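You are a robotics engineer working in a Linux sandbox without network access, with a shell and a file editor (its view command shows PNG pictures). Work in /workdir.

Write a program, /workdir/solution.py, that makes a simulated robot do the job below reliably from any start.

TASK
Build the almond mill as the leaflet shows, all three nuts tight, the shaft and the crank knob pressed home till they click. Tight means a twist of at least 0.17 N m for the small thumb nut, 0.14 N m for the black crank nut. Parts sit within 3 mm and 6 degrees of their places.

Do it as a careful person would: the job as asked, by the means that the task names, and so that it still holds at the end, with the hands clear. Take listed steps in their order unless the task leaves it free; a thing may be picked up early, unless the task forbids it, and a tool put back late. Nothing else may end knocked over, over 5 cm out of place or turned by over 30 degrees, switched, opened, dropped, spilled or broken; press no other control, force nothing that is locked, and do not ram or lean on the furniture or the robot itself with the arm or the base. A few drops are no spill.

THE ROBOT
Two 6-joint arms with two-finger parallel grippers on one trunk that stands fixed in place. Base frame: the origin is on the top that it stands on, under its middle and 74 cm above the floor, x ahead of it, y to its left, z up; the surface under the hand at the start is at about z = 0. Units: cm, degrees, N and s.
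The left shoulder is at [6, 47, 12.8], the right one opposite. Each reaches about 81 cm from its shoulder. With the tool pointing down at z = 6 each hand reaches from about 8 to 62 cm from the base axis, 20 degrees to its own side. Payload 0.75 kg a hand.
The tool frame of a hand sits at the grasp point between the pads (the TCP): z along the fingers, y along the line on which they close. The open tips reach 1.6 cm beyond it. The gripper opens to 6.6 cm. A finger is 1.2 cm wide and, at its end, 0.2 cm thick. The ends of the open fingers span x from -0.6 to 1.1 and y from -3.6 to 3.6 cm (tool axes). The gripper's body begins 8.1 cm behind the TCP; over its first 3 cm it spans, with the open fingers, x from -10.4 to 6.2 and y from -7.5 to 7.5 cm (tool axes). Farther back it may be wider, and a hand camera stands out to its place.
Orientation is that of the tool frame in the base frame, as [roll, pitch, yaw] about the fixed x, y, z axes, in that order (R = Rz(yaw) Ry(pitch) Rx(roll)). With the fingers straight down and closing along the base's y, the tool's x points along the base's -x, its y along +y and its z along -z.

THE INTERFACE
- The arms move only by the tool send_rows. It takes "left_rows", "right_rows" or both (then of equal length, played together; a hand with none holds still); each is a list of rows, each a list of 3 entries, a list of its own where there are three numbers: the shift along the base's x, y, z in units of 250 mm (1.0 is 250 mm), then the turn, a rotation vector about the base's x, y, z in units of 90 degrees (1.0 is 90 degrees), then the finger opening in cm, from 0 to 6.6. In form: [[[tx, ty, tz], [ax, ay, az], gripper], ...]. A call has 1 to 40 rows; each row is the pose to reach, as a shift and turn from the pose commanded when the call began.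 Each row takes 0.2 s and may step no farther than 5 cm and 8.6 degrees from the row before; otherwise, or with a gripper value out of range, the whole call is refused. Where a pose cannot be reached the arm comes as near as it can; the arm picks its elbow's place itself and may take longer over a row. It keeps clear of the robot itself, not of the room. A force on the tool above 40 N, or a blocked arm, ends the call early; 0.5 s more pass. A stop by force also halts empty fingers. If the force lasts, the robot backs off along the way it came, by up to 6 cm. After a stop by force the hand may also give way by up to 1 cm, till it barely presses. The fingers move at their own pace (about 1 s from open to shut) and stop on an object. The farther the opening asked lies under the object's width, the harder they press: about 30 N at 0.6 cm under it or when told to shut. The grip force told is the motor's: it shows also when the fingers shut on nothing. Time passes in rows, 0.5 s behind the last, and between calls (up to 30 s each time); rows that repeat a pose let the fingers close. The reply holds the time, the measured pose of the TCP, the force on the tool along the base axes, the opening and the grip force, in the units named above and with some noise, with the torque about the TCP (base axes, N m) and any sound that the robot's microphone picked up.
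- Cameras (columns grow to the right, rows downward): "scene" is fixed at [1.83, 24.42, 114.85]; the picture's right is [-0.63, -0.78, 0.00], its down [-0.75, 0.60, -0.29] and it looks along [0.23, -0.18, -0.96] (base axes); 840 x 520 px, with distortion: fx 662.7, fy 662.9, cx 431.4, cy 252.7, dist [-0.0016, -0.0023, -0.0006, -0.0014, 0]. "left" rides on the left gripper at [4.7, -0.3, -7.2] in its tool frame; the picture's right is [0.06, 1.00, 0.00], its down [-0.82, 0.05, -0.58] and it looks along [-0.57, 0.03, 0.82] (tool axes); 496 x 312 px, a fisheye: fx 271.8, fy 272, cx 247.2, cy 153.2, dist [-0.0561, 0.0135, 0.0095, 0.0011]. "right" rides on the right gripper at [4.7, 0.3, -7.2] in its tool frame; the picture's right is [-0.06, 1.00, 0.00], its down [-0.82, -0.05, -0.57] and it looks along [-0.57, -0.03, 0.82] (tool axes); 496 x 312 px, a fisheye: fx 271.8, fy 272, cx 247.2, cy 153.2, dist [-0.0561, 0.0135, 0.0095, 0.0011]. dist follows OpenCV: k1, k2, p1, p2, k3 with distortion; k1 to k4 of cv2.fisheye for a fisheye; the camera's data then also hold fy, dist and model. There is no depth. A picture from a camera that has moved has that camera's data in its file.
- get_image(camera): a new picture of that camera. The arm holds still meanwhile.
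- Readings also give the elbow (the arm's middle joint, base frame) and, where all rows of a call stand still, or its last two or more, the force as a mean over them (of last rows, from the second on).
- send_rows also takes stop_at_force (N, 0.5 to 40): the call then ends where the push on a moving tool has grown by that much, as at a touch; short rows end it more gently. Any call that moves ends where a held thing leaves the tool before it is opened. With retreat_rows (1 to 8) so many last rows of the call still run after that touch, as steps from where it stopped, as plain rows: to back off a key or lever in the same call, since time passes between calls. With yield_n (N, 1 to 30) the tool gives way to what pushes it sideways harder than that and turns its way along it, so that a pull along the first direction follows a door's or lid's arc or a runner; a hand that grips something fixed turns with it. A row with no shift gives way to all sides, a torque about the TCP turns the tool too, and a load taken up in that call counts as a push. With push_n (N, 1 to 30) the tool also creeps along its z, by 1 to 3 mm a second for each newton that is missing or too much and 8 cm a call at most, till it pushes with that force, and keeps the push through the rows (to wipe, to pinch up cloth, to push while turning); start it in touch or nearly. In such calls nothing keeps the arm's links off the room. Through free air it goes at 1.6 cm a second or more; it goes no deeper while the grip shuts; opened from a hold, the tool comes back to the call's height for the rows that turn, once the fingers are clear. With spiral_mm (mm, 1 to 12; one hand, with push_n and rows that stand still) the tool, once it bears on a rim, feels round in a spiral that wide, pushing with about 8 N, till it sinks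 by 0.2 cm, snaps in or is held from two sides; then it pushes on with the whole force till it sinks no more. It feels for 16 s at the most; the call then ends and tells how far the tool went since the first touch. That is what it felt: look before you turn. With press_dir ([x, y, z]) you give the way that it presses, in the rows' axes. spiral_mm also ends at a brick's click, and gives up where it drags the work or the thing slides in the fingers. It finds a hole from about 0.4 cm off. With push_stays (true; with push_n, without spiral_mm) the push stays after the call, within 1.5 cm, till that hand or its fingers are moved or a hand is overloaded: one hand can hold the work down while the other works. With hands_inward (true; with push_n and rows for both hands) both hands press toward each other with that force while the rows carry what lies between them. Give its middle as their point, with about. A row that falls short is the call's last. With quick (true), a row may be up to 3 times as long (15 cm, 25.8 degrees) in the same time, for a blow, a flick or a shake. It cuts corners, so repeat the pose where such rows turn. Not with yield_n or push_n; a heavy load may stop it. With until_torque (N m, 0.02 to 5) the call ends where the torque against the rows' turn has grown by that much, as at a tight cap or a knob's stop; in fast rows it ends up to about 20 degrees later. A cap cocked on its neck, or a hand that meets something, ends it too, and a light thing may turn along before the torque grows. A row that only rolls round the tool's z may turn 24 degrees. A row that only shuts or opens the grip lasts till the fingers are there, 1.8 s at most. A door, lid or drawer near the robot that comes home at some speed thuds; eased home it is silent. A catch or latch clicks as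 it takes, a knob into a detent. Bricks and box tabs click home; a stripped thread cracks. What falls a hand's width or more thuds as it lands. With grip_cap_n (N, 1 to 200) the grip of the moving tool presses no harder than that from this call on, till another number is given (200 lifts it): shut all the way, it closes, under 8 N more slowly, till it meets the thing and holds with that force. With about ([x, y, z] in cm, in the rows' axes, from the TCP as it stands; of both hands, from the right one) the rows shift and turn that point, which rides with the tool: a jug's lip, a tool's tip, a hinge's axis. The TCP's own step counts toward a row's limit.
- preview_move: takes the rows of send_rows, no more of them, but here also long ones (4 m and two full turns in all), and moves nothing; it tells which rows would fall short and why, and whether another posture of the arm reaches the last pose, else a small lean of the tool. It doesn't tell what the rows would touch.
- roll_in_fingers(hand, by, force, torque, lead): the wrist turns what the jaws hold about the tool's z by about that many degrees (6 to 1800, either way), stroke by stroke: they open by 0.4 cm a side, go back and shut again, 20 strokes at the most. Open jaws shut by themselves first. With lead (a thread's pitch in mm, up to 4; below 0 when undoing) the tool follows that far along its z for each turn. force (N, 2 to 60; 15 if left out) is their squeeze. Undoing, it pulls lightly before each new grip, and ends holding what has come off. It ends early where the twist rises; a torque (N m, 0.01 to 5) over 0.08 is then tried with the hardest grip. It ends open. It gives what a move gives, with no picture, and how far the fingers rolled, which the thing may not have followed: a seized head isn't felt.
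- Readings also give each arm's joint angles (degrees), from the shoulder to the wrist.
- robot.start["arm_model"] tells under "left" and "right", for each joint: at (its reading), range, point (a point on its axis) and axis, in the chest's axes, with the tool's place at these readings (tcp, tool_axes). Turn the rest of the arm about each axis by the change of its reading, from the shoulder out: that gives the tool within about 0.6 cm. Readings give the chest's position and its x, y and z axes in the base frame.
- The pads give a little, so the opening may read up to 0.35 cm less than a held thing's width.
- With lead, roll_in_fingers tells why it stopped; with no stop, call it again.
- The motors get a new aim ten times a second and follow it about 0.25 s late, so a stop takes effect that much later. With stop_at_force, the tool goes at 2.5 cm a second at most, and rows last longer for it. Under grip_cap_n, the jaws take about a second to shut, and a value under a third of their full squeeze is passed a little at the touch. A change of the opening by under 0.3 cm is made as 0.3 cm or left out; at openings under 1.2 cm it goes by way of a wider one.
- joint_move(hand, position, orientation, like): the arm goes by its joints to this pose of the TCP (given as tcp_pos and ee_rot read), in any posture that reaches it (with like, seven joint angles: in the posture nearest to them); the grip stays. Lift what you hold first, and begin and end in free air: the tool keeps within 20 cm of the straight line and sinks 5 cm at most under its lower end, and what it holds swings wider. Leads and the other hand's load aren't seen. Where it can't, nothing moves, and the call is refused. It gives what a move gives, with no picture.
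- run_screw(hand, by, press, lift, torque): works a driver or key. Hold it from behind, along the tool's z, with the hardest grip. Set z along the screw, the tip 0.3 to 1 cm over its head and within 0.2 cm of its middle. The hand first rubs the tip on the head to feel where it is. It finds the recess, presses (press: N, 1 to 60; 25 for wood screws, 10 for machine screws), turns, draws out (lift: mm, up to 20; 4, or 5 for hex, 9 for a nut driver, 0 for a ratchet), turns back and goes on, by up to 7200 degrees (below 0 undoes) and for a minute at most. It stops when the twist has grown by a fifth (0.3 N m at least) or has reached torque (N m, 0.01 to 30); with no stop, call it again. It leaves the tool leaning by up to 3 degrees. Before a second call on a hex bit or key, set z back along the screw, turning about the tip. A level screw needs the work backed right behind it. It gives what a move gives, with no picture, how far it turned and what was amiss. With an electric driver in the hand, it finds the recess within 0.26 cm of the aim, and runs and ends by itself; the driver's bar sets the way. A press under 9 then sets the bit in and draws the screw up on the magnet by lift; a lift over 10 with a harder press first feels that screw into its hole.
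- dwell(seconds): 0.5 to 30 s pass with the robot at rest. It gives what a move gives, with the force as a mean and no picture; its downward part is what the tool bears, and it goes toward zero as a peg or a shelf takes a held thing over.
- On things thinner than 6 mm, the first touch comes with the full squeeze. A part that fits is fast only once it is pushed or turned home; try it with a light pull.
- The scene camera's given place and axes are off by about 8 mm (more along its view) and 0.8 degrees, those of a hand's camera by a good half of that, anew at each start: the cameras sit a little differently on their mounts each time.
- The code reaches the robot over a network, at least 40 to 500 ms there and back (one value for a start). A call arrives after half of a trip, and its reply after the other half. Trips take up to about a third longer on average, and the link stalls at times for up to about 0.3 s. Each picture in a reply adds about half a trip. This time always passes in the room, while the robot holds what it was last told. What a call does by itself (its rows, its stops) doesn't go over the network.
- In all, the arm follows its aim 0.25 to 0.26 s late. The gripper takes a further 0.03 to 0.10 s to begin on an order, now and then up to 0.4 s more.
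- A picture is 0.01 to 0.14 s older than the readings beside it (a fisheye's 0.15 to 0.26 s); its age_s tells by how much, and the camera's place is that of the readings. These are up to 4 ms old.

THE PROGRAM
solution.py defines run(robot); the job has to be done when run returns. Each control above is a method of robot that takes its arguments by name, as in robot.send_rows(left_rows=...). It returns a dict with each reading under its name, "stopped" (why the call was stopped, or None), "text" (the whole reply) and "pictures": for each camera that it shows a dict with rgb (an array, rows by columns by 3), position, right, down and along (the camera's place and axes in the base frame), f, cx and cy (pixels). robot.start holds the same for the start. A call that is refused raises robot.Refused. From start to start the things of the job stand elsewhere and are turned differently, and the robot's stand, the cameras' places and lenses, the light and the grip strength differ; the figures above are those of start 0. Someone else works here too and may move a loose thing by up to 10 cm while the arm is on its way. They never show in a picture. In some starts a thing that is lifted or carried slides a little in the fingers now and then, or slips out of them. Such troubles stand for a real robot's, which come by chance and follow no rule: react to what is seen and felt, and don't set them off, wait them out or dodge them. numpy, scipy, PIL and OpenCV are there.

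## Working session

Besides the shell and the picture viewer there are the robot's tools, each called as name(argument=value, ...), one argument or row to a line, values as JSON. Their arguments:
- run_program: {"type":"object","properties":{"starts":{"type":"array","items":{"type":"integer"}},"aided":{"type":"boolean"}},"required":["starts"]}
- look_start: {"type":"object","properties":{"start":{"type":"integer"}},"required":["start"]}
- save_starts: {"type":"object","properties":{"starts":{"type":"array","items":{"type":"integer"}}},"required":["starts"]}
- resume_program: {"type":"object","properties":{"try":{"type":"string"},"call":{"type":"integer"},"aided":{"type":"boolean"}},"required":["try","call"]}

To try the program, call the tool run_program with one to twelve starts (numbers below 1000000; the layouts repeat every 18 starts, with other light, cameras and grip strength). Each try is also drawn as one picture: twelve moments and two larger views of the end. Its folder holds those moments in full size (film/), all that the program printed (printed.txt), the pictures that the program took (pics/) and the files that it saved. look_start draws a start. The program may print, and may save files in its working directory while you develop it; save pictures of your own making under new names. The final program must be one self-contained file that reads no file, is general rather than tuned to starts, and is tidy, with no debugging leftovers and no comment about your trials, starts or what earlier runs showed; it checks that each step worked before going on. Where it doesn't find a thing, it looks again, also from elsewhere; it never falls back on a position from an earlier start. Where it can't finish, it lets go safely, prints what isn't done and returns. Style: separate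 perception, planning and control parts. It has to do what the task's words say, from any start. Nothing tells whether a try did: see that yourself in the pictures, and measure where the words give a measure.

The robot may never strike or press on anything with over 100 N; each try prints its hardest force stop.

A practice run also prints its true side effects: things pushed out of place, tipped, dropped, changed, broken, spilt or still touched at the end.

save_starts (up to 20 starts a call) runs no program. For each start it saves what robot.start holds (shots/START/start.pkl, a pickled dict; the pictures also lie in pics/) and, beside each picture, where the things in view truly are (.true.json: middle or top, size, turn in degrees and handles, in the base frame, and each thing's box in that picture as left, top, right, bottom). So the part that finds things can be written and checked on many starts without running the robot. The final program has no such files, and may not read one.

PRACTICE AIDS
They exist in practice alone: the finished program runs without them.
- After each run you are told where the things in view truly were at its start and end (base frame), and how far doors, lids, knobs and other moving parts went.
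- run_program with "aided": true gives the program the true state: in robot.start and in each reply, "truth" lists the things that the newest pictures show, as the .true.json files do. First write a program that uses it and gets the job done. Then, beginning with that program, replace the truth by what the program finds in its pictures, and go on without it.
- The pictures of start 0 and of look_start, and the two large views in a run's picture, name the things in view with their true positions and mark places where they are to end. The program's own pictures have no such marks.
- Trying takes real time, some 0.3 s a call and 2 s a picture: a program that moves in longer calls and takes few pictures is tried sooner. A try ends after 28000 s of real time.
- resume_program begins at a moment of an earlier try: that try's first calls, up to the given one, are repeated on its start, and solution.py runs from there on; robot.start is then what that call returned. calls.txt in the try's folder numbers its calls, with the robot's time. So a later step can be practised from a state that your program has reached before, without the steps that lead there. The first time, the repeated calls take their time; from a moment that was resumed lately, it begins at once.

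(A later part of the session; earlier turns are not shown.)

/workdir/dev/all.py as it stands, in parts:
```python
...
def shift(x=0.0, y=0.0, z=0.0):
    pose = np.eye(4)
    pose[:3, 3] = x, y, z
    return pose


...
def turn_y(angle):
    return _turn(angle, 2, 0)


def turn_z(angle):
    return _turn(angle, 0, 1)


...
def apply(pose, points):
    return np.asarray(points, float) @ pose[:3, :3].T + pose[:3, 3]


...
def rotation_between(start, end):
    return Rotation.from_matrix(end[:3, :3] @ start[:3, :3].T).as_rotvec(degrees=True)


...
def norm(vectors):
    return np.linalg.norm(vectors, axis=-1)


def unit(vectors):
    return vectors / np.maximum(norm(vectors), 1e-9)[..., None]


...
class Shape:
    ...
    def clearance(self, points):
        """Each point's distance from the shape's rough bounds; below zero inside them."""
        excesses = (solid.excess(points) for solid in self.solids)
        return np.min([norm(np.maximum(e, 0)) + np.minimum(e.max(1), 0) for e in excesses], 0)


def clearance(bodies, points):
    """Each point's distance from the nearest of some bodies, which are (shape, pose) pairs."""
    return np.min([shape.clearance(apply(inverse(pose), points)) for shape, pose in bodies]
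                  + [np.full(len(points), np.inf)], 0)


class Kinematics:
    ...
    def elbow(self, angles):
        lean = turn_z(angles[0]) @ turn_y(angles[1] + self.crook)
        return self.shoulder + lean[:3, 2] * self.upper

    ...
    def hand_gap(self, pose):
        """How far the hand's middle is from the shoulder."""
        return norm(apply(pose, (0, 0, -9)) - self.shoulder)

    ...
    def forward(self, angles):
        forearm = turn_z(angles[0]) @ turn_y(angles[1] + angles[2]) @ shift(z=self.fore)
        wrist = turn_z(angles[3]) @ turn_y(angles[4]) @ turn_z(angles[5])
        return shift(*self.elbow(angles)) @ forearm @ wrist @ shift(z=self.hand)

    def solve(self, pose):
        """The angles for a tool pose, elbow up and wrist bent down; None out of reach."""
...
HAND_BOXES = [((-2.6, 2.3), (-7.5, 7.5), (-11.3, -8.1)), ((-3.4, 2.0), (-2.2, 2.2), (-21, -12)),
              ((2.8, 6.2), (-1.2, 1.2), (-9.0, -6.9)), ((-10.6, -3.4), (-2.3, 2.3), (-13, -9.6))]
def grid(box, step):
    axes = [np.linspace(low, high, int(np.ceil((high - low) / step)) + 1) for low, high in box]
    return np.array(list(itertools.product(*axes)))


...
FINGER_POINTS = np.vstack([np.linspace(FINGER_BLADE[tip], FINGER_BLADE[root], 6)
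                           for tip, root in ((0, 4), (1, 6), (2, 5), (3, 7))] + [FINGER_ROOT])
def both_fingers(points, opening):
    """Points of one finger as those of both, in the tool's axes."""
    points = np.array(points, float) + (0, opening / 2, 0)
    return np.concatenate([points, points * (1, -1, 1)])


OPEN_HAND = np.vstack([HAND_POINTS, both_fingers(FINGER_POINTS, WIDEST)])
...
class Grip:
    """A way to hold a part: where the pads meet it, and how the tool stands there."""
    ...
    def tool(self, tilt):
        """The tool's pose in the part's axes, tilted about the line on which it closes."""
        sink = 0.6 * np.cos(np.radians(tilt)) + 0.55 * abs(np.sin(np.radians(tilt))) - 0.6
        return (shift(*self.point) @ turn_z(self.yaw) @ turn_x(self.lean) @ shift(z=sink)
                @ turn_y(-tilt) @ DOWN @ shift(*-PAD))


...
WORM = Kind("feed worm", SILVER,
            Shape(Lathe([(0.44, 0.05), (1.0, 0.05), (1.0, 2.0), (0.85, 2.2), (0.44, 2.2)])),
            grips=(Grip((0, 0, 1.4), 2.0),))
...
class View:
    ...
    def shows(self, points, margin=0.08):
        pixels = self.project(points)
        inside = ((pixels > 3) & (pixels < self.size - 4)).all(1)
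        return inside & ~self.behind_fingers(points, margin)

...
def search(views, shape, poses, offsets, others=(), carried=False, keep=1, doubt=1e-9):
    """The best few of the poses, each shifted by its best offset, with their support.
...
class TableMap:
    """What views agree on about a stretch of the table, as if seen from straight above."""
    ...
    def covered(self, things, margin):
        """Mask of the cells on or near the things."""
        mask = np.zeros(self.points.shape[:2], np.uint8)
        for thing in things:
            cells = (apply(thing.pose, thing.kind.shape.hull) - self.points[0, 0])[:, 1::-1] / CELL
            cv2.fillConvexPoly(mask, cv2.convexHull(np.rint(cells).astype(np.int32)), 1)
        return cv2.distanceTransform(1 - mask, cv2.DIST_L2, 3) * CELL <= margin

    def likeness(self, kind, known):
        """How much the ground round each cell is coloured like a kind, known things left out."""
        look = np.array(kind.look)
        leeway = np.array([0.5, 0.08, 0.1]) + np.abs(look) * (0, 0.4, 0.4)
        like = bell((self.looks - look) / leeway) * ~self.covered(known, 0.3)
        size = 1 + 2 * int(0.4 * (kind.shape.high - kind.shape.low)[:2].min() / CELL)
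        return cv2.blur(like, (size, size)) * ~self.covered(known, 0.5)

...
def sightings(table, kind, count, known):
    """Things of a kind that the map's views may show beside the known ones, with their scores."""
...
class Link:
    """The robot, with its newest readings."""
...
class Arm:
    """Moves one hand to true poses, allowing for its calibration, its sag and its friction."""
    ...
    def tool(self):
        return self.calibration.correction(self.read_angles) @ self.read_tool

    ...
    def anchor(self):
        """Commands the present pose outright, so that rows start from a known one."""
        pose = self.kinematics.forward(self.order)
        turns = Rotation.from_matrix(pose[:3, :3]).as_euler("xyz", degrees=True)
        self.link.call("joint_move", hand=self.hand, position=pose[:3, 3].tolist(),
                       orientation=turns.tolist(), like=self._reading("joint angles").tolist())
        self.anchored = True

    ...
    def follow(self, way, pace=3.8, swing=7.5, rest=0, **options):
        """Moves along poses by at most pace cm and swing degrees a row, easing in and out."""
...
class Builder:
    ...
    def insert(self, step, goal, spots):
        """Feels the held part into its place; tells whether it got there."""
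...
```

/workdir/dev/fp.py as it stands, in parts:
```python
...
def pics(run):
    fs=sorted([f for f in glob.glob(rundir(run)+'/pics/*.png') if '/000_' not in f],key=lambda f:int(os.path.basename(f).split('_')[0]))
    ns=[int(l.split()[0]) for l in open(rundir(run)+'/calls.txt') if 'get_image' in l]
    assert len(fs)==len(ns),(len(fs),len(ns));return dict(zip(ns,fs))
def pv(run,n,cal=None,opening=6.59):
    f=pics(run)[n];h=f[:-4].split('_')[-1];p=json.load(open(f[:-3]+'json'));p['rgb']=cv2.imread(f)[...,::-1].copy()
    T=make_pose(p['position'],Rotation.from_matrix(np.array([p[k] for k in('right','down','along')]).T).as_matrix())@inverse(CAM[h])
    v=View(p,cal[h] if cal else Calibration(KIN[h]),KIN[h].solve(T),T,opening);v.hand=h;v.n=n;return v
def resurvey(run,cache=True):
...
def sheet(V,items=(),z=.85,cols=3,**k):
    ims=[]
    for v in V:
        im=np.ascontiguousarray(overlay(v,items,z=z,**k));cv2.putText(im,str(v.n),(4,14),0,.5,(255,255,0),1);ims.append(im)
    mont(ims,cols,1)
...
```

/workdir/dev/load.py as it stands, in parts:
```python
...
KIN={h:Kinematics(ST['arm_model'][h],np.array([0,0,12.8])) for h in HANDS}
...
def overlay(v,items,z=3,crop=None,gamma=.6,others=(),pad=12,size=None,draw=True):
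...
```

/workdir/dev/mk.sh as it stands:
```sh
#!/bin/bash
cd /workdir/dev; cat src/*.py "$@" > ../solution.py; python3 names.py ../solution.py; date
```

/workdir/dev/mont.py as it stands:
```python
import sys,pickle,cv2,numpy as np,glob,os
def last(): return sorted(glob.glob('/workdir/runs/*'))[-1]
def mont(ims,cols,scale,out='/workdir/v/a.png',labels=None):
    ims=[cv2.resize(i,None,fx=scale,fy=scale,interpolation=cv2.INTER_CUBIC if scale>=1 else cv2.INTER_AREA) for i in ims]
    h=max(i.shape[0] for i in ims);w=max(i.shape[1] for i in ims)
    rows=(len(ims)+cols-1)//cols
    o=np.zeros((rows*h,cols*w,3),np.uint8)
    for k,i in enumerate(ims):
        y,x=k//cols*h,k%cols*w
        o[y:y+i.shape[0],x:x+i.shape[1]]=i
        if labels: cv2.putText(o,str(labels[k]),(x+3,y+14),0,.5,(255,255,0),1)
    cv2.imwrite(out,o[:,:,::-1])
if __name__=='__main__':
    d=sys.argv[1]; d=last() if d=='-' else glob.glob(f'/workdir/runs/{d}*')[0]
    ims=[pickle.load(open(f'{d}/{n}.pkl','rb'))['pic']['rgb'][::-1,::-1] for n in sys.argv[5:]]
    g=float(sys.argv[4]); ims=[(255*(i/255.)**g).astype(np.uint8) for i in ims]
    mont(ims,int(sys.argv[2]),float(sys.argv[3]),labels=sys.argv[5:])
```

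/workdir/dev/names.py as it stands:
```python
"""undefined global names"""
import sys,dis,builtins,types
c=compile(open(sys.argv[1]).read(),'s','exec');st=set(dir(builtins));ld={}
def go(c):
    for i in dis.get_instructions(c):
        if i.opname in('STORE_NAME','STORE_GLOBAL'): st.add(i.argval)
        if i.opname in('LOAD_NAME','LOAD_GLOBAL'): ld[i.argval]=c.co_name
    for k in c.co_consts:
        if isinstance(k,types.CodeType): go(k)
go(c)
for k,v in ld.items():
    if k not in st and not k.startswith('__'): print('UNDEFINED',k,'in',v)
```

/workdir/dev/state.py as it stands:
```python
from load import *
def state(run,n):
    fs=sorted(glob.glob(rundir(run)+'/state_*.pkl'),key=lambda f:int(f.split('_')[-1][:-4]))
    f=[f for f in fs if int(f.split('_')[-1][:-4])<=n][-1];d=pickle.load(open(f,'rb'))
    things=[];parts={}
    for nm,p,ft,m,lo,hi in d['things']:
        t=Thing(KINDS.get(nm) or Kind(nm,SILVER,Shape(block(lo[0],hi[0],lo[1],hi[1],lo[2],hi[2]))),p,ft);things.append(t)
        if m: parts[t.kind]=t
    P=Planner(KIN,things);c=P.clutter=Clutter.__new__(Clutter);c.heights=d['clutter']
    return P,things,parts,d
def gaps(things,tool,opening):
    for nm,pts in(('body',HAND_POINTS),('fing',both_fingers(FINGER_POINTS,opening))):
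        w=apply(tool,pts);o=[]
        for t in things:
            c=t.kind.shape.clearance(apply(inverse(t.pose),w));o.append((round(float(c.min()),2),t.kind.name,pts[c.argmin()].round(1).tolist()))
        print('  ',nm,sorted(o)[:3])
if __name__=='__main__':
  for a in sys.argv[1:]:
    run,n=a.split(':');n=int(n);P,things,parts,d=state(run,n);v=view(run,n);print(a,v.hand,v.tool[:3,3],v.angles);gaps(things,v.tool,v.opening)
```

run_program(
  starts=[0],
  aided=true,
)

```text
start 0: the program ran to its end; ended at 201 s after 902 calls; force stops 0; side effects: none; picture: runs/045_start0/film.png
truly, at the start (base frame, cm): mill base middle [35.1, 9.7, 4.5], turned -81.0 degrees; side panel middle [40.6, 26.5, 2.9], turned -90.0 degrees; side panel middle [44.6, 26.5, 2.9], turned -90.0 degrees; side panel middle [48.6, 26.5, 2.9], turned -90.0 degrees; meal drawer middle [14.6, 11.1, 2.4], turned -176.0 degrees; green deck plate middle [44.7, 48.4, 1.1], turned -112.0 degrees; cone burr middle [42.8, -15.3, 1.1], turned -162.0 degrees; ring burr middle [15.8, -8.7, 1.1], turned -176.0 degrees; feed worm middle [24.7, -25.8, 1.1], turned -54.0 degrees; copper hopper middle [53.8, -20.3, 2.4], turned 97.0 degrees; black bridge middle [39.4, -25.7, 0.7], turned 146.0 degrees; brass bush middle [49.2, 7.3, 0.8], turned 128.0 degrees; mill crank middle [13.9, -1.2, 1.1], turned 178.0 degrees; copper spacer middle [18.5, -27.5, 0.4], turned 46.0 degrees; small thumb nut middle [12.6, 36.4, 0.8], turned -168.0 degrees; small thumb nut middle [22.8, 31.7, 0.8], turned -32.0 degrees
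truly, at the end (base frame, cm): mill base middle [35.1, 9.7, 4.5], turned -81.0 degrees; side panel middle [40.6, 26.5, 2.9], turned -90.0 degrees; side panel middle [44.6, 26.5, 2.9], turned -90.0 degrees; side panel middle [48.6, 26.5, 2.9], turned -90.0 degrees; meal drawer middle [14.6, 11.1, 2.4], turned -176.0 degrees; green deck plate middle [44.7, 48.4, 1.1], turned -112.0 degrees; cone burr middle [42.8, -15.3, 1.1], turned -162.0 degrees; ring burr middle [15.8, -8.7, 1.1], turned -176.0 degrees; feed worm middle [24.7, -25.8, 1.1], turned -54.0 degrees; copper hopper middle [53.8, -20.3, 2.4], turned 97.0 degrees; black bridge middle [39.4, -25.7, 0.7], turned 146.0 degrees; brass bush middle [49.2, 7.3, 0.8], turned 128.0 degrees; mill crank middle [13.9, -1.2, 1.1], turned 178.0 degrees; copper spacer middle [18.5, -27.5, 0.4], turned 46.0 degrees; small thumb nut middle [12.6, 36.4, 0.8], turned -168.0 degrees; small thumb nut middle [22.8, 31.7, 0.8], turned -32.0 degrees
900
```

```bash
cd /workdir/dev; cp final.py ../solution.py; cat /tmp/a.out; python3 - <<'E'
import pickle,glob,re,collections
D=pickle.load(open(glob.glob('/workdir/runs/045*/prev.pkl')[0],'rb'))
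c=collections.Counter(re.sub(r'[\d.]+ (cm|deg)',r'# \1',t)[:260] for q,t in D)
for t,n in c.most_common(8): print(n,repr(t))
E
```

```text
043_start100 [-0.3  -0.21 -0.39 -0.28 -0.25  2.25 -0.47 -0.01]
small thumb nut 102
[[-0.12 -0.09 -0.05 -0.01  0.    0.   -0.45 -0.39]
 [-0.11 -0.06 -0.04  0.04  0.03  2.31 -0.33 -0.39]
 [-0.1  -0.04 -0.04  0.04  0.07  2.31 -0.31 -0.33]
 [-0.09 -0.02 -0.03  0.05  0.08  2.32 -0.31 -0.28]
 [ 0.1   0.12  0.08  0.22  0.24  2.36 -0.07  0.02]
 [ 0.26  0.26  0.2   0.35  0.36  2.4   0.05  0.18]
 [ 0.26  0.27  0.21  0.35  0.36  2.4   0.1   0.21]
 [ 0.29  0.28  0.21  0.35  0.39  2.4   0.11  0.22]
 [ 0.35  0.3   0.22  0.39  0.39  2.4   0.12  0.23]]
brass bush 59
[[-0.44 -0.43 -0.44 -0.39 -0.37  2.11 -0.63 -0.23]
 [-0.44 -0.42 -0.39 -0.34 -0.33  2.11 -0.53 -0.22]
 [-0.43 -0.41 -0.38 -0.33 -0.33  2.12 -0.52 -0.21]
 [-0.43 -0.4  -0.37 -0.33 -0.32  2.12 -0.5  -0.18]
 [-0.33 -0.31 -0.26 -0.25 -0.22  2.24 -0.23  0.01]
 [-0.18 -0.19 -0.08  0.07 -0.1   2.28 -0.01  0.11]
 [-0.18 -0.17 -0.08  0.11 -0.01  2.28  0.    0.11]
 [-0.16 -0.16 -0.08  0.12  0.06  2.28  0.05  0.12]
 [-0.15 -0.15 -0.    0.15  0.11  2.29  0.16  0.17]]
749 'every row is in reach'
70 "left hand would fall short: row 5 (row 5: the arm would meet the robot's body; short by # cm and # degrees; no clear posture reaches the last pose from here)"
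6 "left hand would fall short: row 3, 4 (row 3: the arm can't take that pose from this posture; short by # cm and # degrees; another posture of the arm reaches the last pose)"
5 "left hand would fall short: row 3, 4, 5 (row 3: the arm can't take that pose from this posture; short by # cm and # degrees; another posture of the arm reaches the last pose)"
3 "left hand would fall short: row 3 (row 3: the arm can't take that pose from this posture; short by # cm and # degrees; another posture of the arm reaches the last pose)"
2 "left hand would fall short: row 5 (row 5: the arm would meet the robot's body; short by # cm and # degrees; no clear posture reaches the last pose from here; it does with the tool turned by [2.0, 29.0, 7.0] degrees about the base axes)"
1 "left hand would fall short: row 5 (row 5: the arm would meet the robot's body; short by # cm and # degrees; no clear posture reaches the last pose from here; it does with the tool turned by [-3.0, 12.0, 8.0] degrees about the base axes)"
1 "left hand would fall short: row 5 (row 5: the arm would meet the robot's body; short by # cm and # degrees; no clear posture reaches the last pose from here; it does with the tool turned by [11.0, 3.0, -9.0] degrees about the base axes)"
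```

```bash
cd /workdir/dev; cat > /tmp/c.py <<'E'
import sys;sys.path.insert(0,'/workdir/dev')
from load import *
import re
from scipy.optimize import differential_evolution as de
D=pickle.load(open(glob.glob('/workdir/runs/045*/prev.pkl')[0],'rb'));K=KIN['left']
ok=np.array([q for q,t in D if t.startswith('every')]);bad=np.array([q for q,t in D if re.search(r"row [45]: the arm would meet",t)])
bad=np.vstack([bad,[[-60,-1,138,2,78,-76],[-3,-1,138,1,79,70],[-104,-1,138,2,77,-71],[-62,-1,137,3,79,74],[-47,-1,138,-1,79,72],[-48,0,136,-1,80,72]]])
print(len(ok),len(bad))
Q=np.vstack([ok,bad]);y=np.r_[np.zeros(len(ok)),np.ones(len(bad))]>0
g=np.array([K.hand_gap(K.forward(q)) for q in Q]);print('gap bad max',np.sort(g[y])[-12:],'ok below 19:',(g[~y]<19).sum())
groups={'rail':grid(HAND_BOXES[0],1.8),'motor':grid(HAND_BOXES[1],1.8),'cam':grid(HAND_BOXES[2],1.8),'cam2':grid(HAND_BOXES[3],1.8),'fing':both_fingers(FINGER_POINTS,6.6)}
F={}
for nm,pts in groups.items():
    up=[];bs=[]
    for q in Q:
        w=apply(K.forward(q),pts);a=K.shoulder;d=unit(K.elbow(q)-a)
        d=(turn_z(q[0])@turn_y(q[1]))[:3,2]
        s=np.clip((w-a)@d,0,30);up.append(norm(w-a-s[:,None]*d).min())
        z=np.clip(w[:,2],0,a[2]);bs.append(norm(w-np.c_[np.tile(a[:2],(len(w),1)),z]).min())
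    F[nm+'-up']=np.array(up);F[nm+'-base']=np.array(bs)
for k,v in F.items(): print(k,'ok min',np.sort(v[~y])[:4],'bad under',(v[y]<v[~y].min()).sum())
A=np.array(list(F.values()))
def loss(r): m=(A-r[:,None]).min(0);return 4*np.maximum(0,m[y]+.1).sum()+np.maximum(0,.1-m[~y]).sum()+.001*r.sum()
r=de(loss,[(0,14)]*len(A),seed=0,tol=1e-4,maxiter=400).x;m=(A-r[:,None]).min(0);print(dict(zip(F,r.round(1).tolist())));print('missed',np.sort(m[y])[-8:],'false',(m[~y]<0).sum(),np.sort(m[~y])[:5])
for i in np.flatnonzero(y&(m>0)): print(Q[i].round(0),A[:,i].round(1))
E
python3 /tmp/c.py; grep -ah -A400 -E '===== (small thumb|black crank) nut' ../runs/04[014]*/log.txt | grep -aE '=====|BOTTOM' | grep -a -A1 ' nut ' | grep -a -B1 BOTTOM | grep -av '^--' | paste - - | python3 -c "
import sys,re,collections
d=collections.defaultdict(list)
for l in sys.stdin: d[l.split()[2]].append(float(l.rsplit('[',1)[1].strip(' ]\n').split()[-1]))
for k,v in d.items(): print(k,len(v),sorted(v)[:6],sorted(v)[-3:])"
```

```text
749 143
gap bad max [18.47 18.79 18.9  18.99 19.29 19.33 19.46 19.46 19.62 19.79 20.   20.35] ok below 19: 208
rail-up ok min [7.47 7.47 7.92 8.  ] bad under 23
rail-base ok min [7.47 7.56 8.1  8.19] bad under 24
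motor-up ok min [11.59 12.29 12.74 12.77] bad under 1
motor-base ok min [11.59 12.29 12.74 12.77] bad under 1
cam-up ok min [7.85 8.58 8.76 8.92] bad under 0
cam-base ok min [7.85 8.58 8.76 8.92] bad under 0
cam2-up ok min [5.72 5.88 6.07 6.35] bad under 0
cam2-base ok min [5.88 5.98 6.07 6.35] bad under 0
fing-up ok min [4.94 4.97 5.06 5.42] bad under 0
fing-base ok min [4.94 4.97 5.06 5.42] bad under 0
{'rail-up': 8.4, 'rail-base': 9.9, 'motor-up': 2.0, 'motor-base': 12.4, 'cam-up': 0.8, 'cam-base': 8.8, 'cam2-up': 3.0, 'cam2-base': 0.5, 'fing-up': 1.1, 'fing-base': 10.3}
missed [0.62 0.67 0.75 0.78 0.79 0.87 0.98 1.16] false 116 [-5.35 -5.32 -5.23 -4.87 -4.28]
[ -76.    4.  152.   46.   65. -157.] [10.3  9.9 15.4 15.4 18.2 16.4 14.9 15.2 12.4 11.5]
[-10.  -5. 138. -15.  82. -19.] [14.1 14.1 18.7 19.  13.9 14.1 20.8 20.8 12.1 11.5]
[-58.  -7. 144.  23.  71.  27.] [11.3 11.3 16.9 17.  14.4 14.4 19.  18.8 11.3 10.8]
[ -62.   -7.  151.   34.   57. -142.] [10.1 10.  15.5 15.5 17.8 16.9 15.2 15.2 12.1 11.6]
[-47. -20. 141.  13.  80.  27.] [12.4 12.5 17.4 17.6 13.  13.1 19.2 19.2 10.6 10.6]
[-21.  -5. 139.  -6.  81.  -7.] [15.6 15.6 18.5 18.7 12.3 12.3 21.1 21.1 13.1 11.1]
[ -3.  -6. 143. -20.  76. 157.] [11.5 11.5 16.3 16.5 18.4 18.  12.1 13.3 10.8 10.5]
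[ -44.  -17.  147.   11.   69. -156.] [11.1 11.1 14.6 14.6 17.8 17.7  9.4  9.9 10.6 10.4]
[ -70.   -3.  146.   33.   75. -153.] [10.  10.  15.9 16.1 17.6 16.9 14.2 14.8 10.9 10.5]
[-49.   0. 142.  14.  72.  15.] [13.9 13.8 17.8 17.8 13.  12.9 20.9 20.5 12.8 11.1]
[ -51.   -8.  147.   17.   64. -154.] [10.9 10.8 15.1 15.1 18.7 18.  11.2 11.4 11.4 10.4]
[ -68.  -10.  153.   42.   59. -138.] [10.1 10.1 15.4 15.4 16.9 16.4 15.5 15.5 12.5 11.6]
[-25. -13. 147.  -3.  72.  -5.] [13.3 13.3 15.7 15.7  9.4  9.4 19.1 19.1 11.9 10.3]
[  3.   1. 143. -25.  77. 159.] [11.5 11.5 16.6 16.8 18.6 17.8 12.6 14.  11.1 10.5]
[ -44.   -9.  148.   13.   61. -157.] [11.9 11.7 14.9 14.9 19.3 18.6  9.9  9.9 12.3 11.2]
[ -43.  -19.  145.    9.   73. -159.] [11.8 11.8 15.  15.1 17.7 17.6  9.3 10.2 10.6 10.5]
[-16.   2. 137. -10.  86.  -9.] [16.  16.  19.3 19.7 13.3 13.7 21.6 21.5 12.7 10.5]
[-12.  -3. 142. -13.  74. -16.] [13.5 13.5 17.5 17.6 12.6 12.6 20.4 20.2 12.2 10.9]
[-38. -17. 152.   6.  58.  19.] [11.8 11.7 13.9 13.9  9.8  9.6 18.3 18.2 11.6 10.6]
[-19.  -2. 139.  -7.  82.  -8.] [15.4 15.4 18.5 18.7 12.3 12.4 21.  20.9 12.8 10.5]
[-60.  -1. 138.   2.  78. -76.] [12.7 13.  19.2 19.4 16.9 16.8 19.4 19.4 11.6 10.6]
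[ -3.  -1. 138.   1.  79.  70.] [12.6 13.  19.1 19.3 16.6 16.6 19.3 19.3 11.4 10.3]
[-104.   -1.  138.    2.   77.  -71.] [12.8 13.1 19.2 19.4 16.6 16.6 19.8 19.8 11.8 11. ]
[-62.  -1. 137.   3.  79.  74.] [13.1 13.5 19.7 20.  17.6 17.6 19.4 19.4 12.1 11. ]
[-47.  -1. 138.  -1.  79.  72.] [12.6 13.  19.1 19.3 16.5 16.5 19.4 19.4 11.4 10.4]
[-48.   0. 136.  -1.  80.  72.] [13.5 13.9 19.9 20.2 17.4 17.4 20.3 20.3 12.3 11.3]
small 41 [0.45, 0.45, 0.46, 0.46, 0.46, 0.47] [0.6, 0.6, 0.64]
black 19 [0.74, 0.74, 0.77, 0.79, 0.79, 0.79] [0.88, 0.88, 0.89]
```

```bash
cd /workdir/dev; cat > /tmp/c.py <<'E'
import sys;sys.path.insert(0,'/workdir/dev')
from load import *
import re
D=pickle.load(open(glob.glob('/workdir/runs/045*/prev.pkl')[0],'rb'));K=KIN['left']
ok=np.array([q for q,t in D if t.startswith('every')]);bad=np.array([q for q,t in D if re.search(r"row [45]: the arm would meet",t)])
bad=np.vstack([bad,[[-60,-1,138,2,78,-76],[-3,-1,138,1,79,70],[-104,-1,138,2,77,-71],[-62,-1,137,3,79,74],[-47,-1,138,-1,79,72],[-48,0,136,-1,80,72]]])
def rz(q):
    w=apply(K.forward(q),OPEN_HAND);return np.c_[norm(w[:,:2]-K.shoulder[:2]),w[:,2]]
O=np.vstack([rz(q) for q in ok]);zs=np.arange(-1,34,1.)
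prof=np.array([O[(O[:,1]>=z)&(O[:,1]<z+1),0].min(initial=20) for z in zs]);print(*['%d:%.1f'%a for a in zip(zs,prof)])
c=[]
for q in bad:
    p=rz(q);d=p[:,0]-np.interp(p[:,1],zs+.5,prof);i=d.argmin();c.append((d[i],*p[i],*OPEN_HAND[i],*q))
c=np.array(c);print((c[:,0]<0).sum(),len(c));print(c[c[:,0]>-.1].round(1)[:24])
print(np.histogram(c[:,2],np.arange(-2,30,2))[0])
E
python3 /tmp/c.py | sed -E 's/  +/ /g'; python3 - <<'E'
import sys;sys.path.insert(0,'/workdir/dev')
from fp import *
run='043_start103';cal,things,P,V=resurvey(run)
r2='043_start106';c2,t2,_,V2=resurvey(r2)
ims=[overlay(pv(run,n,cal),[things[1].body,things[-1].body],z=.85) for n in (1343,1375,1381)]
W=shift(48.4,5.8)
ims+=[overlay(v,[(WORM.shape,W)],crop=0,pad=25,size=210,draw=False) for v in V2 if v.shows(apply(W,[(0,0,1)]))[0]][:6]
print([v.n for v in V2 if v.shows(apply(W,[(0,0,1)]))[0]])
a=np.hstack(ims[:3]);b=np.hstack([cv2.resize(np.ascontiguousarray(i),(210,210)) for i in ims[3:]]);o=np.zeros((a.shape[0]+210,1270,3),np.uint8);o[:a.shape[0],:a.shape[1]]=a;o[-210:,:b.shape[1]]=b;cv2.imwrite('/workdir/v/a.png',o[...,::-1])
T=TableMap(V2,t2[3:4]);print([(round(s,2),t.middle) for s,t in sightings(T,WORM,6,t2)])
print(clearance([t2[3].body],np.array([[48.4,5.8,0],[48.4,5.8,2]])),T.covered(t2[3:4],.5)[int(52.4*4),int(47.8*4)],T.likeness(WORM,t2)[int(52.4*4),int(47.8*4)])
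E
```

```text
-1:20.0 0:12.9 1:11.2 2:12.2 3:11.4 4:11.2 5:11.4 6:11.4 7:11.1 8:10.8 9:9.0 10:8.1 11:6.5 12:5.7 13:4.9 14:4.7 15:4.0 16:4.0 17:3.3 18:2.7 19:2.0 20:2.0 21:1.0 22:1.6 23:0.4 24:0.4 25:1.0 26:0.5 27:1.0 28:0.3 29:0.1 30:0.4 31:0.9 32:0.7 33:0.3
118 143
[[ 0.1 11.5 6.3 0.8 3.5 1.6 -9.5 -5.5 138.3 -15.4 82.3 -18.6]
 [ 0.1 11.4 7. 1.5 -4.9 -1.9 -57.6 -6.5 144.3 22.8 71.3 27.4]
 [ 0.5 11.5 8.2 -1.9 5.4 -3. -33.2 -23.9 149.9 3.4 55.2 -114.8]
 [ 0.2 11.4 7.4 -0.7 4. 0.4 -44.3 -24.7 146.1 11.4 70.2 -140.7]
 [ 1.5 3.5 19.6 -1.5 -4.9 -1.9 -96.4 -38.4 141.1 25.1 115.4 35.6]
 [ -0. 10.5 8.6 0.7 7.5 -8.1 -62.5 -7.4 151.3 34.1 57.3 -141.7]
 [ 0.2 11.1 8.1 -0.3 -3.5 1.6 -38.4 -43.7 151.2 6.2 68.9 120.7]
 [ 0.1 11.3 7.1 2.1 -5.9 -3.9 -52.5 -13.3 150.7 23.8 55. 47.8]
 [ 0.2 11.1 8.2 0.8 -3.5 1.6 -47.1 -20. 141.1 12.6 80.4 26.8]
 [ 0.5 11.3 8.5 -1.5 4.9 -1.9 -32.5 -28.3 149.5 2.4 60. -121.8]
 [ 0.5 11.5 7.8 1.3 4.4 -0.7 -19.1 -27.1 148.5 -9.9 62.9 -60.6]
 [ 0.2 10.7 8.6 1.8 5.4 -3. -54.2 -27.7 152.2 23.2 60.3 -109.8]
 [ 0.3 9.7 9.3 -2.6 -7.5 -8.1 -62.6 -16.5 155. 40.2 52.7 55.9]
 [ 0.1 11.4 6.7 0.8 -3.5 1.6 -53.1 -16.3 143. 17.8 76.7 31.1]
 [ 0.6 11.6 7.8 0.8 -3.5 1.6 -41. -27.6 144.3 8.6 73.6 36.2]
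 [ 0.1 11.5 6.5 2.1 5.9 -3.9 -70.3 -3.1 146.2 32.9 75.4 -153.3]
 [ 0.2 11.1 8.4 1.8 -5.4 -3. 0.4 -28.4 154.4 -30.7 59. 109.5]
 [ 0.3 11.5 7.6 2.1 5.9 -3.9 -7.4 -15.3 151.1 -24.1 55. -52.1]
 [ 0.5 11.4 8.3 -1.5 -4.9 -1.9 -50.4 -31.4 152.5 19.9 58.9 84.9]
 [ 0.2 11.2 8.1 -2.4 -5.9 -4. -51.9 -21.5 150.7 21.1 59.7 57. ]
 [ -0.1 11.3 6.2 0.8 -3.3 1.6 -31.4 -26.2 147.6 0.9 74.3 2.8]
 [ 0.6 5.3 14.5 1.1 -4. 0.4 30.1 -29.2 145.4 -24.8 106.9 150.3]
 [ 0.6 11.5 8.2 1.3 -4.4 -0.7 -29.1 -31.3 149.3 -0.8 61.8 70. ]
 [ 0.2 11.1 8.2 1.3 4.4 -0.7 -57.7 -38.1 154.9 24. 62.9 -94.7]]
[ 0 1 11 18 71 39 1 0 1 0 1 0 0 0 0]
[4, 8, 12, 14, 22, 26, 28, 36]
[(np.float64(0.75), array([48.59,  5.76,  1.14])), (np.float64(0.44), array([ 24.59, -42.32,   1.12])), (np.float64(0.33), array([ 30.02, -36.13,   1.12])), (np.float64(0.4), array([ 31.23, -42.16,   1.12])), (np.float64(0.32), array([ 1.36, 56.28,  1.12])), (np.float64(0.38), array([ 37.9 , -40.54,   1.13]))]
[4.2  4.61] False 0.8172251669086845
```

View /workdir/v/a.png

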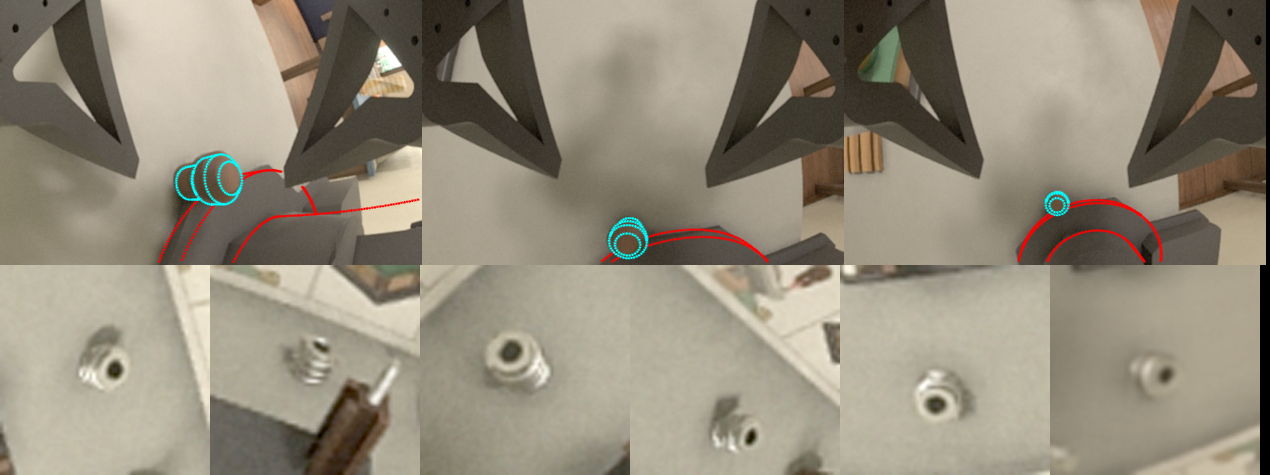

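```bash
cd /workdir/dev; sed -n 1331,1364p ../runs/043_start103/calls.txt | awk '{printf "%s:%s:%s ",$1,$2,substr($4,1,1)}'; cat > x16.py <<'E'

def run(robot):
    import re
    link=Link(robot);arm=Arm(link,'left');K=arm.kinematics
    for opening in (6.6,4.0):
      arm.ordered_opening=opening
      for flip in (0,1):
        home=K.forward(np.array([-45,15,105,0,70,150.*flip]));arm.follow([home],rest=2);arm.anchor();home=K.forward(arm.order)
        for way in (0,-25,-45,-60,-72,-90,-105) if opening<5 else (-72,):
          for yaw in ((0,15,-15,30) if way==-72 else (0,)) if not flip else (165,150) if way==-72 else ():
            res=[]
            for tilt in (15,25,33,40,50,60):
                def T(r,z=2.5):
                    tl=(tilt if flip else -tilt)
                    return shift(*K.shoulder[:2])@turn_z(way)@shift(r)@turn_z(-yaw)@Grip((0,0,z),2.8).tool(tl)
                q=K.solve(T(12));q0=arm.order;q1=K.solve(T(18))
                ps=[K.forward(a) for a in np.linspace(q0,q1,3)[1:]]+[T(r) for r in np.arange(14,9.9,-.2)]
                rows=[[((P[:3,3]-home[:3,3])/25).tolist(),(rotation_between(home,P)/90).tolist(),opening] for P in ps]
                try: t=robot.preview_move(left_rows=rows)['text']
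                except robot.Refused as e: t='REF '+str(e)
                m=re.search(r'\(row (\d+): (.{0,22})',t)
                res.append('%d:%s(e%.0f t%.0f)'%(tilt,'%.1f%s'%(14-.2*(int(m[1])-3),'' if 'would meet' in m[2] else m[2][:7]) if m else t[:5],q[2],q[5]))
            print(opening,way,yaw,*res)
E
./mk.sh harness.py x16.py
```

```text
1331:2491.1:s 1332:2491.6:g 1333:2496.3:s 1334:2498.0:s 1335:2499.4:s 1336:2501.0:s 1337:2502.5:s 1338:2503.9:s 1339:2505.5:s 1340:2507.8:s 1341:2509.2:j 1342:2514.1:s 1343:2514.5:g 1344:2519.2:s 1345:2520.3:s 1346:2521.7:s 1347:2524.1:s 1348:2526.4:s 1349:2527.6:j 1350:2532.3:s 1351:2532.7:g 1352:2537.4:s 1353:2539.1:s 1354:2540.7:s 1355:2542.2:s 1356:2543.4:s 1357:2545.0:s 1358:2547.5:s 1359:2548.7:j 1360:2550.6:s 1361:2552.9:s 1362:2554.0:j 1363:2556.6:s 1364:2557.1:g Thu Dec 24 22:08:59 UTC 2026
```

run_program(
  starts=[0],
  aided=true,
)

```text
start 0: the program ran to its end; ended at 48 s after 116 calls; force stops 0; side effects: none; picture: runs/046_start0/film.png
truly, at the start (base frame, cm): mill base middle [35.1, 9.7, 4.5], turned -81.0 degrees; side panel middle [40.6, 26.5, 2.9], turned -90.0 degrees; side panel middle [44.6, 26.5, 2.9], turned -90.0 degrees; side panel middle [48.6, 26.5, 2.9], turned -90.0 degrees; meal drawer middle [14.6, 11.1, 2.4], turned -176.0 degrees; green deck plate middle [44.7, 48.4, 1.1], turned -112.0 degrees; cone burr middle [42.8, -15.3, 1.1], turned -162.0 degrees; ring burr middle [15.8, -8.7, 1.1], turned -176.0 degrees; feed worm middle [24.7, -25.8, 1.1], turned -54.0 degrees; copper hopper middle [53.8, -20.3, 2.4], turned 97.0 degrees; black bridge middle [39.4, -25.7, 0.7], turned 146.0 degrees; brass bush middle [49.2, 7.3, 0.8], turned 128.0 degrees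; mill crank middle [13.9, -1.2, 1.1], turned 178.0 degrees; copper spacer middle [18.5, -27.5, 0.4], turned 46.0 degrees; small thumb nut middle [12.6, 36.4, 0.8], turned -168.0 degrees; small thumb nut middle [22.8, 31.7, 0.8], turned -32.0 degrees
truly, at the end (base frame, cm): mill base middle [35.1, 9.7, 4.5], turned -81.0 degrees; side panel middle [40.6, 26.5, 2.9], turned -90.0 degrees; side panel middle [44.6, 26.5, 2.9], turned -90.0 degrees; side panel middle [48.6, 26.5, 2.9], turned -90.0 degrees; meal drawer middle [14.6, 11.1, 2.4], turned -176.0 degrees; green deck plate middle [44.7, 48.4, 1.1], turned -112.0 degrees; cone burr middle [42.8, -15.3, 1.1], turned -162.0 degrees; ring burr middle [15.8, -8.7, 1.1], turned -176.0 degrees; feed worm middle [24.7, -25.8, 1.1], turned -54.0 degrees; copper hopper middle [53.8, -20.3, 2.4], turned 97.0 degrees; black bridge middle [39.4, -25.7, 0.7], turned 146.0 degrees; brass bush middle [49.2, 7.3, 0.8], turned 128.0 degrees; mill crank middle [13.9, -1.2, 1.1], turned 178.0 degrees; copper spacer middle [18.5, -27.5, 0.4], turned 46.0 degrees; small thumb nut middle [12.6, 36.4, 0.8], turned -168.0 degrees; small thumb nut middle [22.8, 31.7, 0.8], turned -32.0 degrees
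6.6 -72 0 15:11.2(e152 t0) 25:11.0(e147 t0) 33:11.0(e143 t-0) 40:11.0(e140 t-0) 50:10.8(e135 t0) 60:11.0(e131 t0)
6.6 -72 15 15:12.0(e152 t9) 25:11.6(e147 t6) 33:11.4(e143 t5) 40:11.4(e140 t4) 50:11.4(e136 t4) 60:11.4(e132 t3)
6.6 -72 -15 15:12.2(e152 t-9) 25:12.0(e147 t-6) 33:12.0(e143 t-5) 40:12.0(e140 t-4) 50:11.8(e136 t-4) 60:11.8(e132 t-3)
6.6 -72 30 15:13.6(e153 t17) 25:12.6(e148 t13) 33:12.4(e145 t10) 40:12.4(e142 t9) 50:12.2(e137 t7) 60:12.2(e133 t6)
6.6 -72 165 15:12.6(e153 t171) 25:12.0(e148 t174) 33:11.8(e144 t175) 40:11.8(e141 t176) 50:11.8(e136 t176) 60:14.0joint 6(e132 t177)
6.6 -72 150 15:14.0(e154 t162) 25:13.2(e149 t167) 33:12.8(e145 t170) 40:12.6(e142 t171) 50:12.6(e138 t173) 60:12.4(e134 t174)
4.0 0 0 15:11.6(e152 t0) 25:11.4(e147 t0) 33:11.4(e143 t0) 40:11.2(e140 t0) 50:11.2(e135 t0) 60:11.2(e131 t0)
4.0 -25 0 15:12.0(e152 t-0) 25:12.0(e147 t-0) 33:11.8(e143 t-0) 40:11.8(e140 t-0) 50:11.8(e135 t0) 60:11.8(e131 t0)
4.0 -45 0 15:12.0(e152 t0) 25:11.8(e147 t0) 33:11.8(e143 t0) 40:11.8(e140 t0) 50:11.8(e135 t-0) 60:11.8(e131 t-0)
4.0 -60 0 15:11.8(e152 t0) 25:11.6(e147 t-0) 33:11.6(e143 t-0) 40:11.4(e140 t-0) 50:11.4(e135 t0) 60:11.4(e131 t0)
4.0 -72 0 15:11.2(e152 t0) 25:11.0(e147 t0) 33:11.0(e143 t-0) 40:11.0(e140 t-0) 50:10.8(e135 t0) 60:11.0(e131 t0)
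4.0 -72 15 15:12.0(e152 t9) 25:11.2(e147 t6) 33:11.2(e143 t5) 40:11.2(e140 t4) 50:11.0(e136 t4) 60:11.0(e132 t3)
4.0 -72 -15 15:12.2(e152 t-9) 25:11.8(e147 t-6) 33:11.6(e143 t-5) 40:11.6(e140 t-4) 50:11.4(e136 t-4) 60:11.4(e132 t-3)
4.0 -72 30 15:13.0(e153 t17) 25:12.2(e148 t13) 33:11.6(e145 t10) 40:11.6(e142 t9) 50:11.6(e137 t7) 60:11.4(e133 t6)
4.0 -90 0 15:11.6(e152 t-0) 25:11.4(e147 t-0) 33:11.2(e143 t0) 40:11.2(e140 t0) 50:11.2(e135 t0) 60:11.2(e131 t0)
4.0 -105 0 15:11.6(e152 t-0) 25:11.6(e147 t-0) 33:11.6(e143 t-0) 40:11.4(e140 t-0) 50:11.4(e135 t-0) 60:11.4(e131 t-0)
4.0 -72 165 15:12.6(e153 t171) 25:11.8(e148 t174) 33:11.6(e144 t175) 40:11.4(e141 t176) 50:11.6(e136 t176) 60:14.0joint 6(e132 t177)
4.0 -72 150 15:13.6(e154 t162) 25:12.8(e149 t167) 33:12.2(e145 t170) 40:12.0(e142 t171) 50:12.0(e138 t173) 60:11.8(e134 t174)
```

```bash
cd /workdir/dev; cp final.py ../solution.py; python3 - <<'E'
from fp import *
run='043_start107';cal,things,P,V=resurvey(run)
ns=[n for n in pics(run) if n>160];print(ns)
sheet([pv(run,n,cal) for n in ns[4:13]],z=.8)
E
```

```text
[161, 163, 165, 167, 173, 177, 184, 186, 188, 190, 192, 194, 196, 198, 200, 202, 204, 206, 208, 210, 212, 214, 216, 218, 220, 222, 225, 227, 229, 231, 234, 236, 239, 241, 243, 245, 247, 249]
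```

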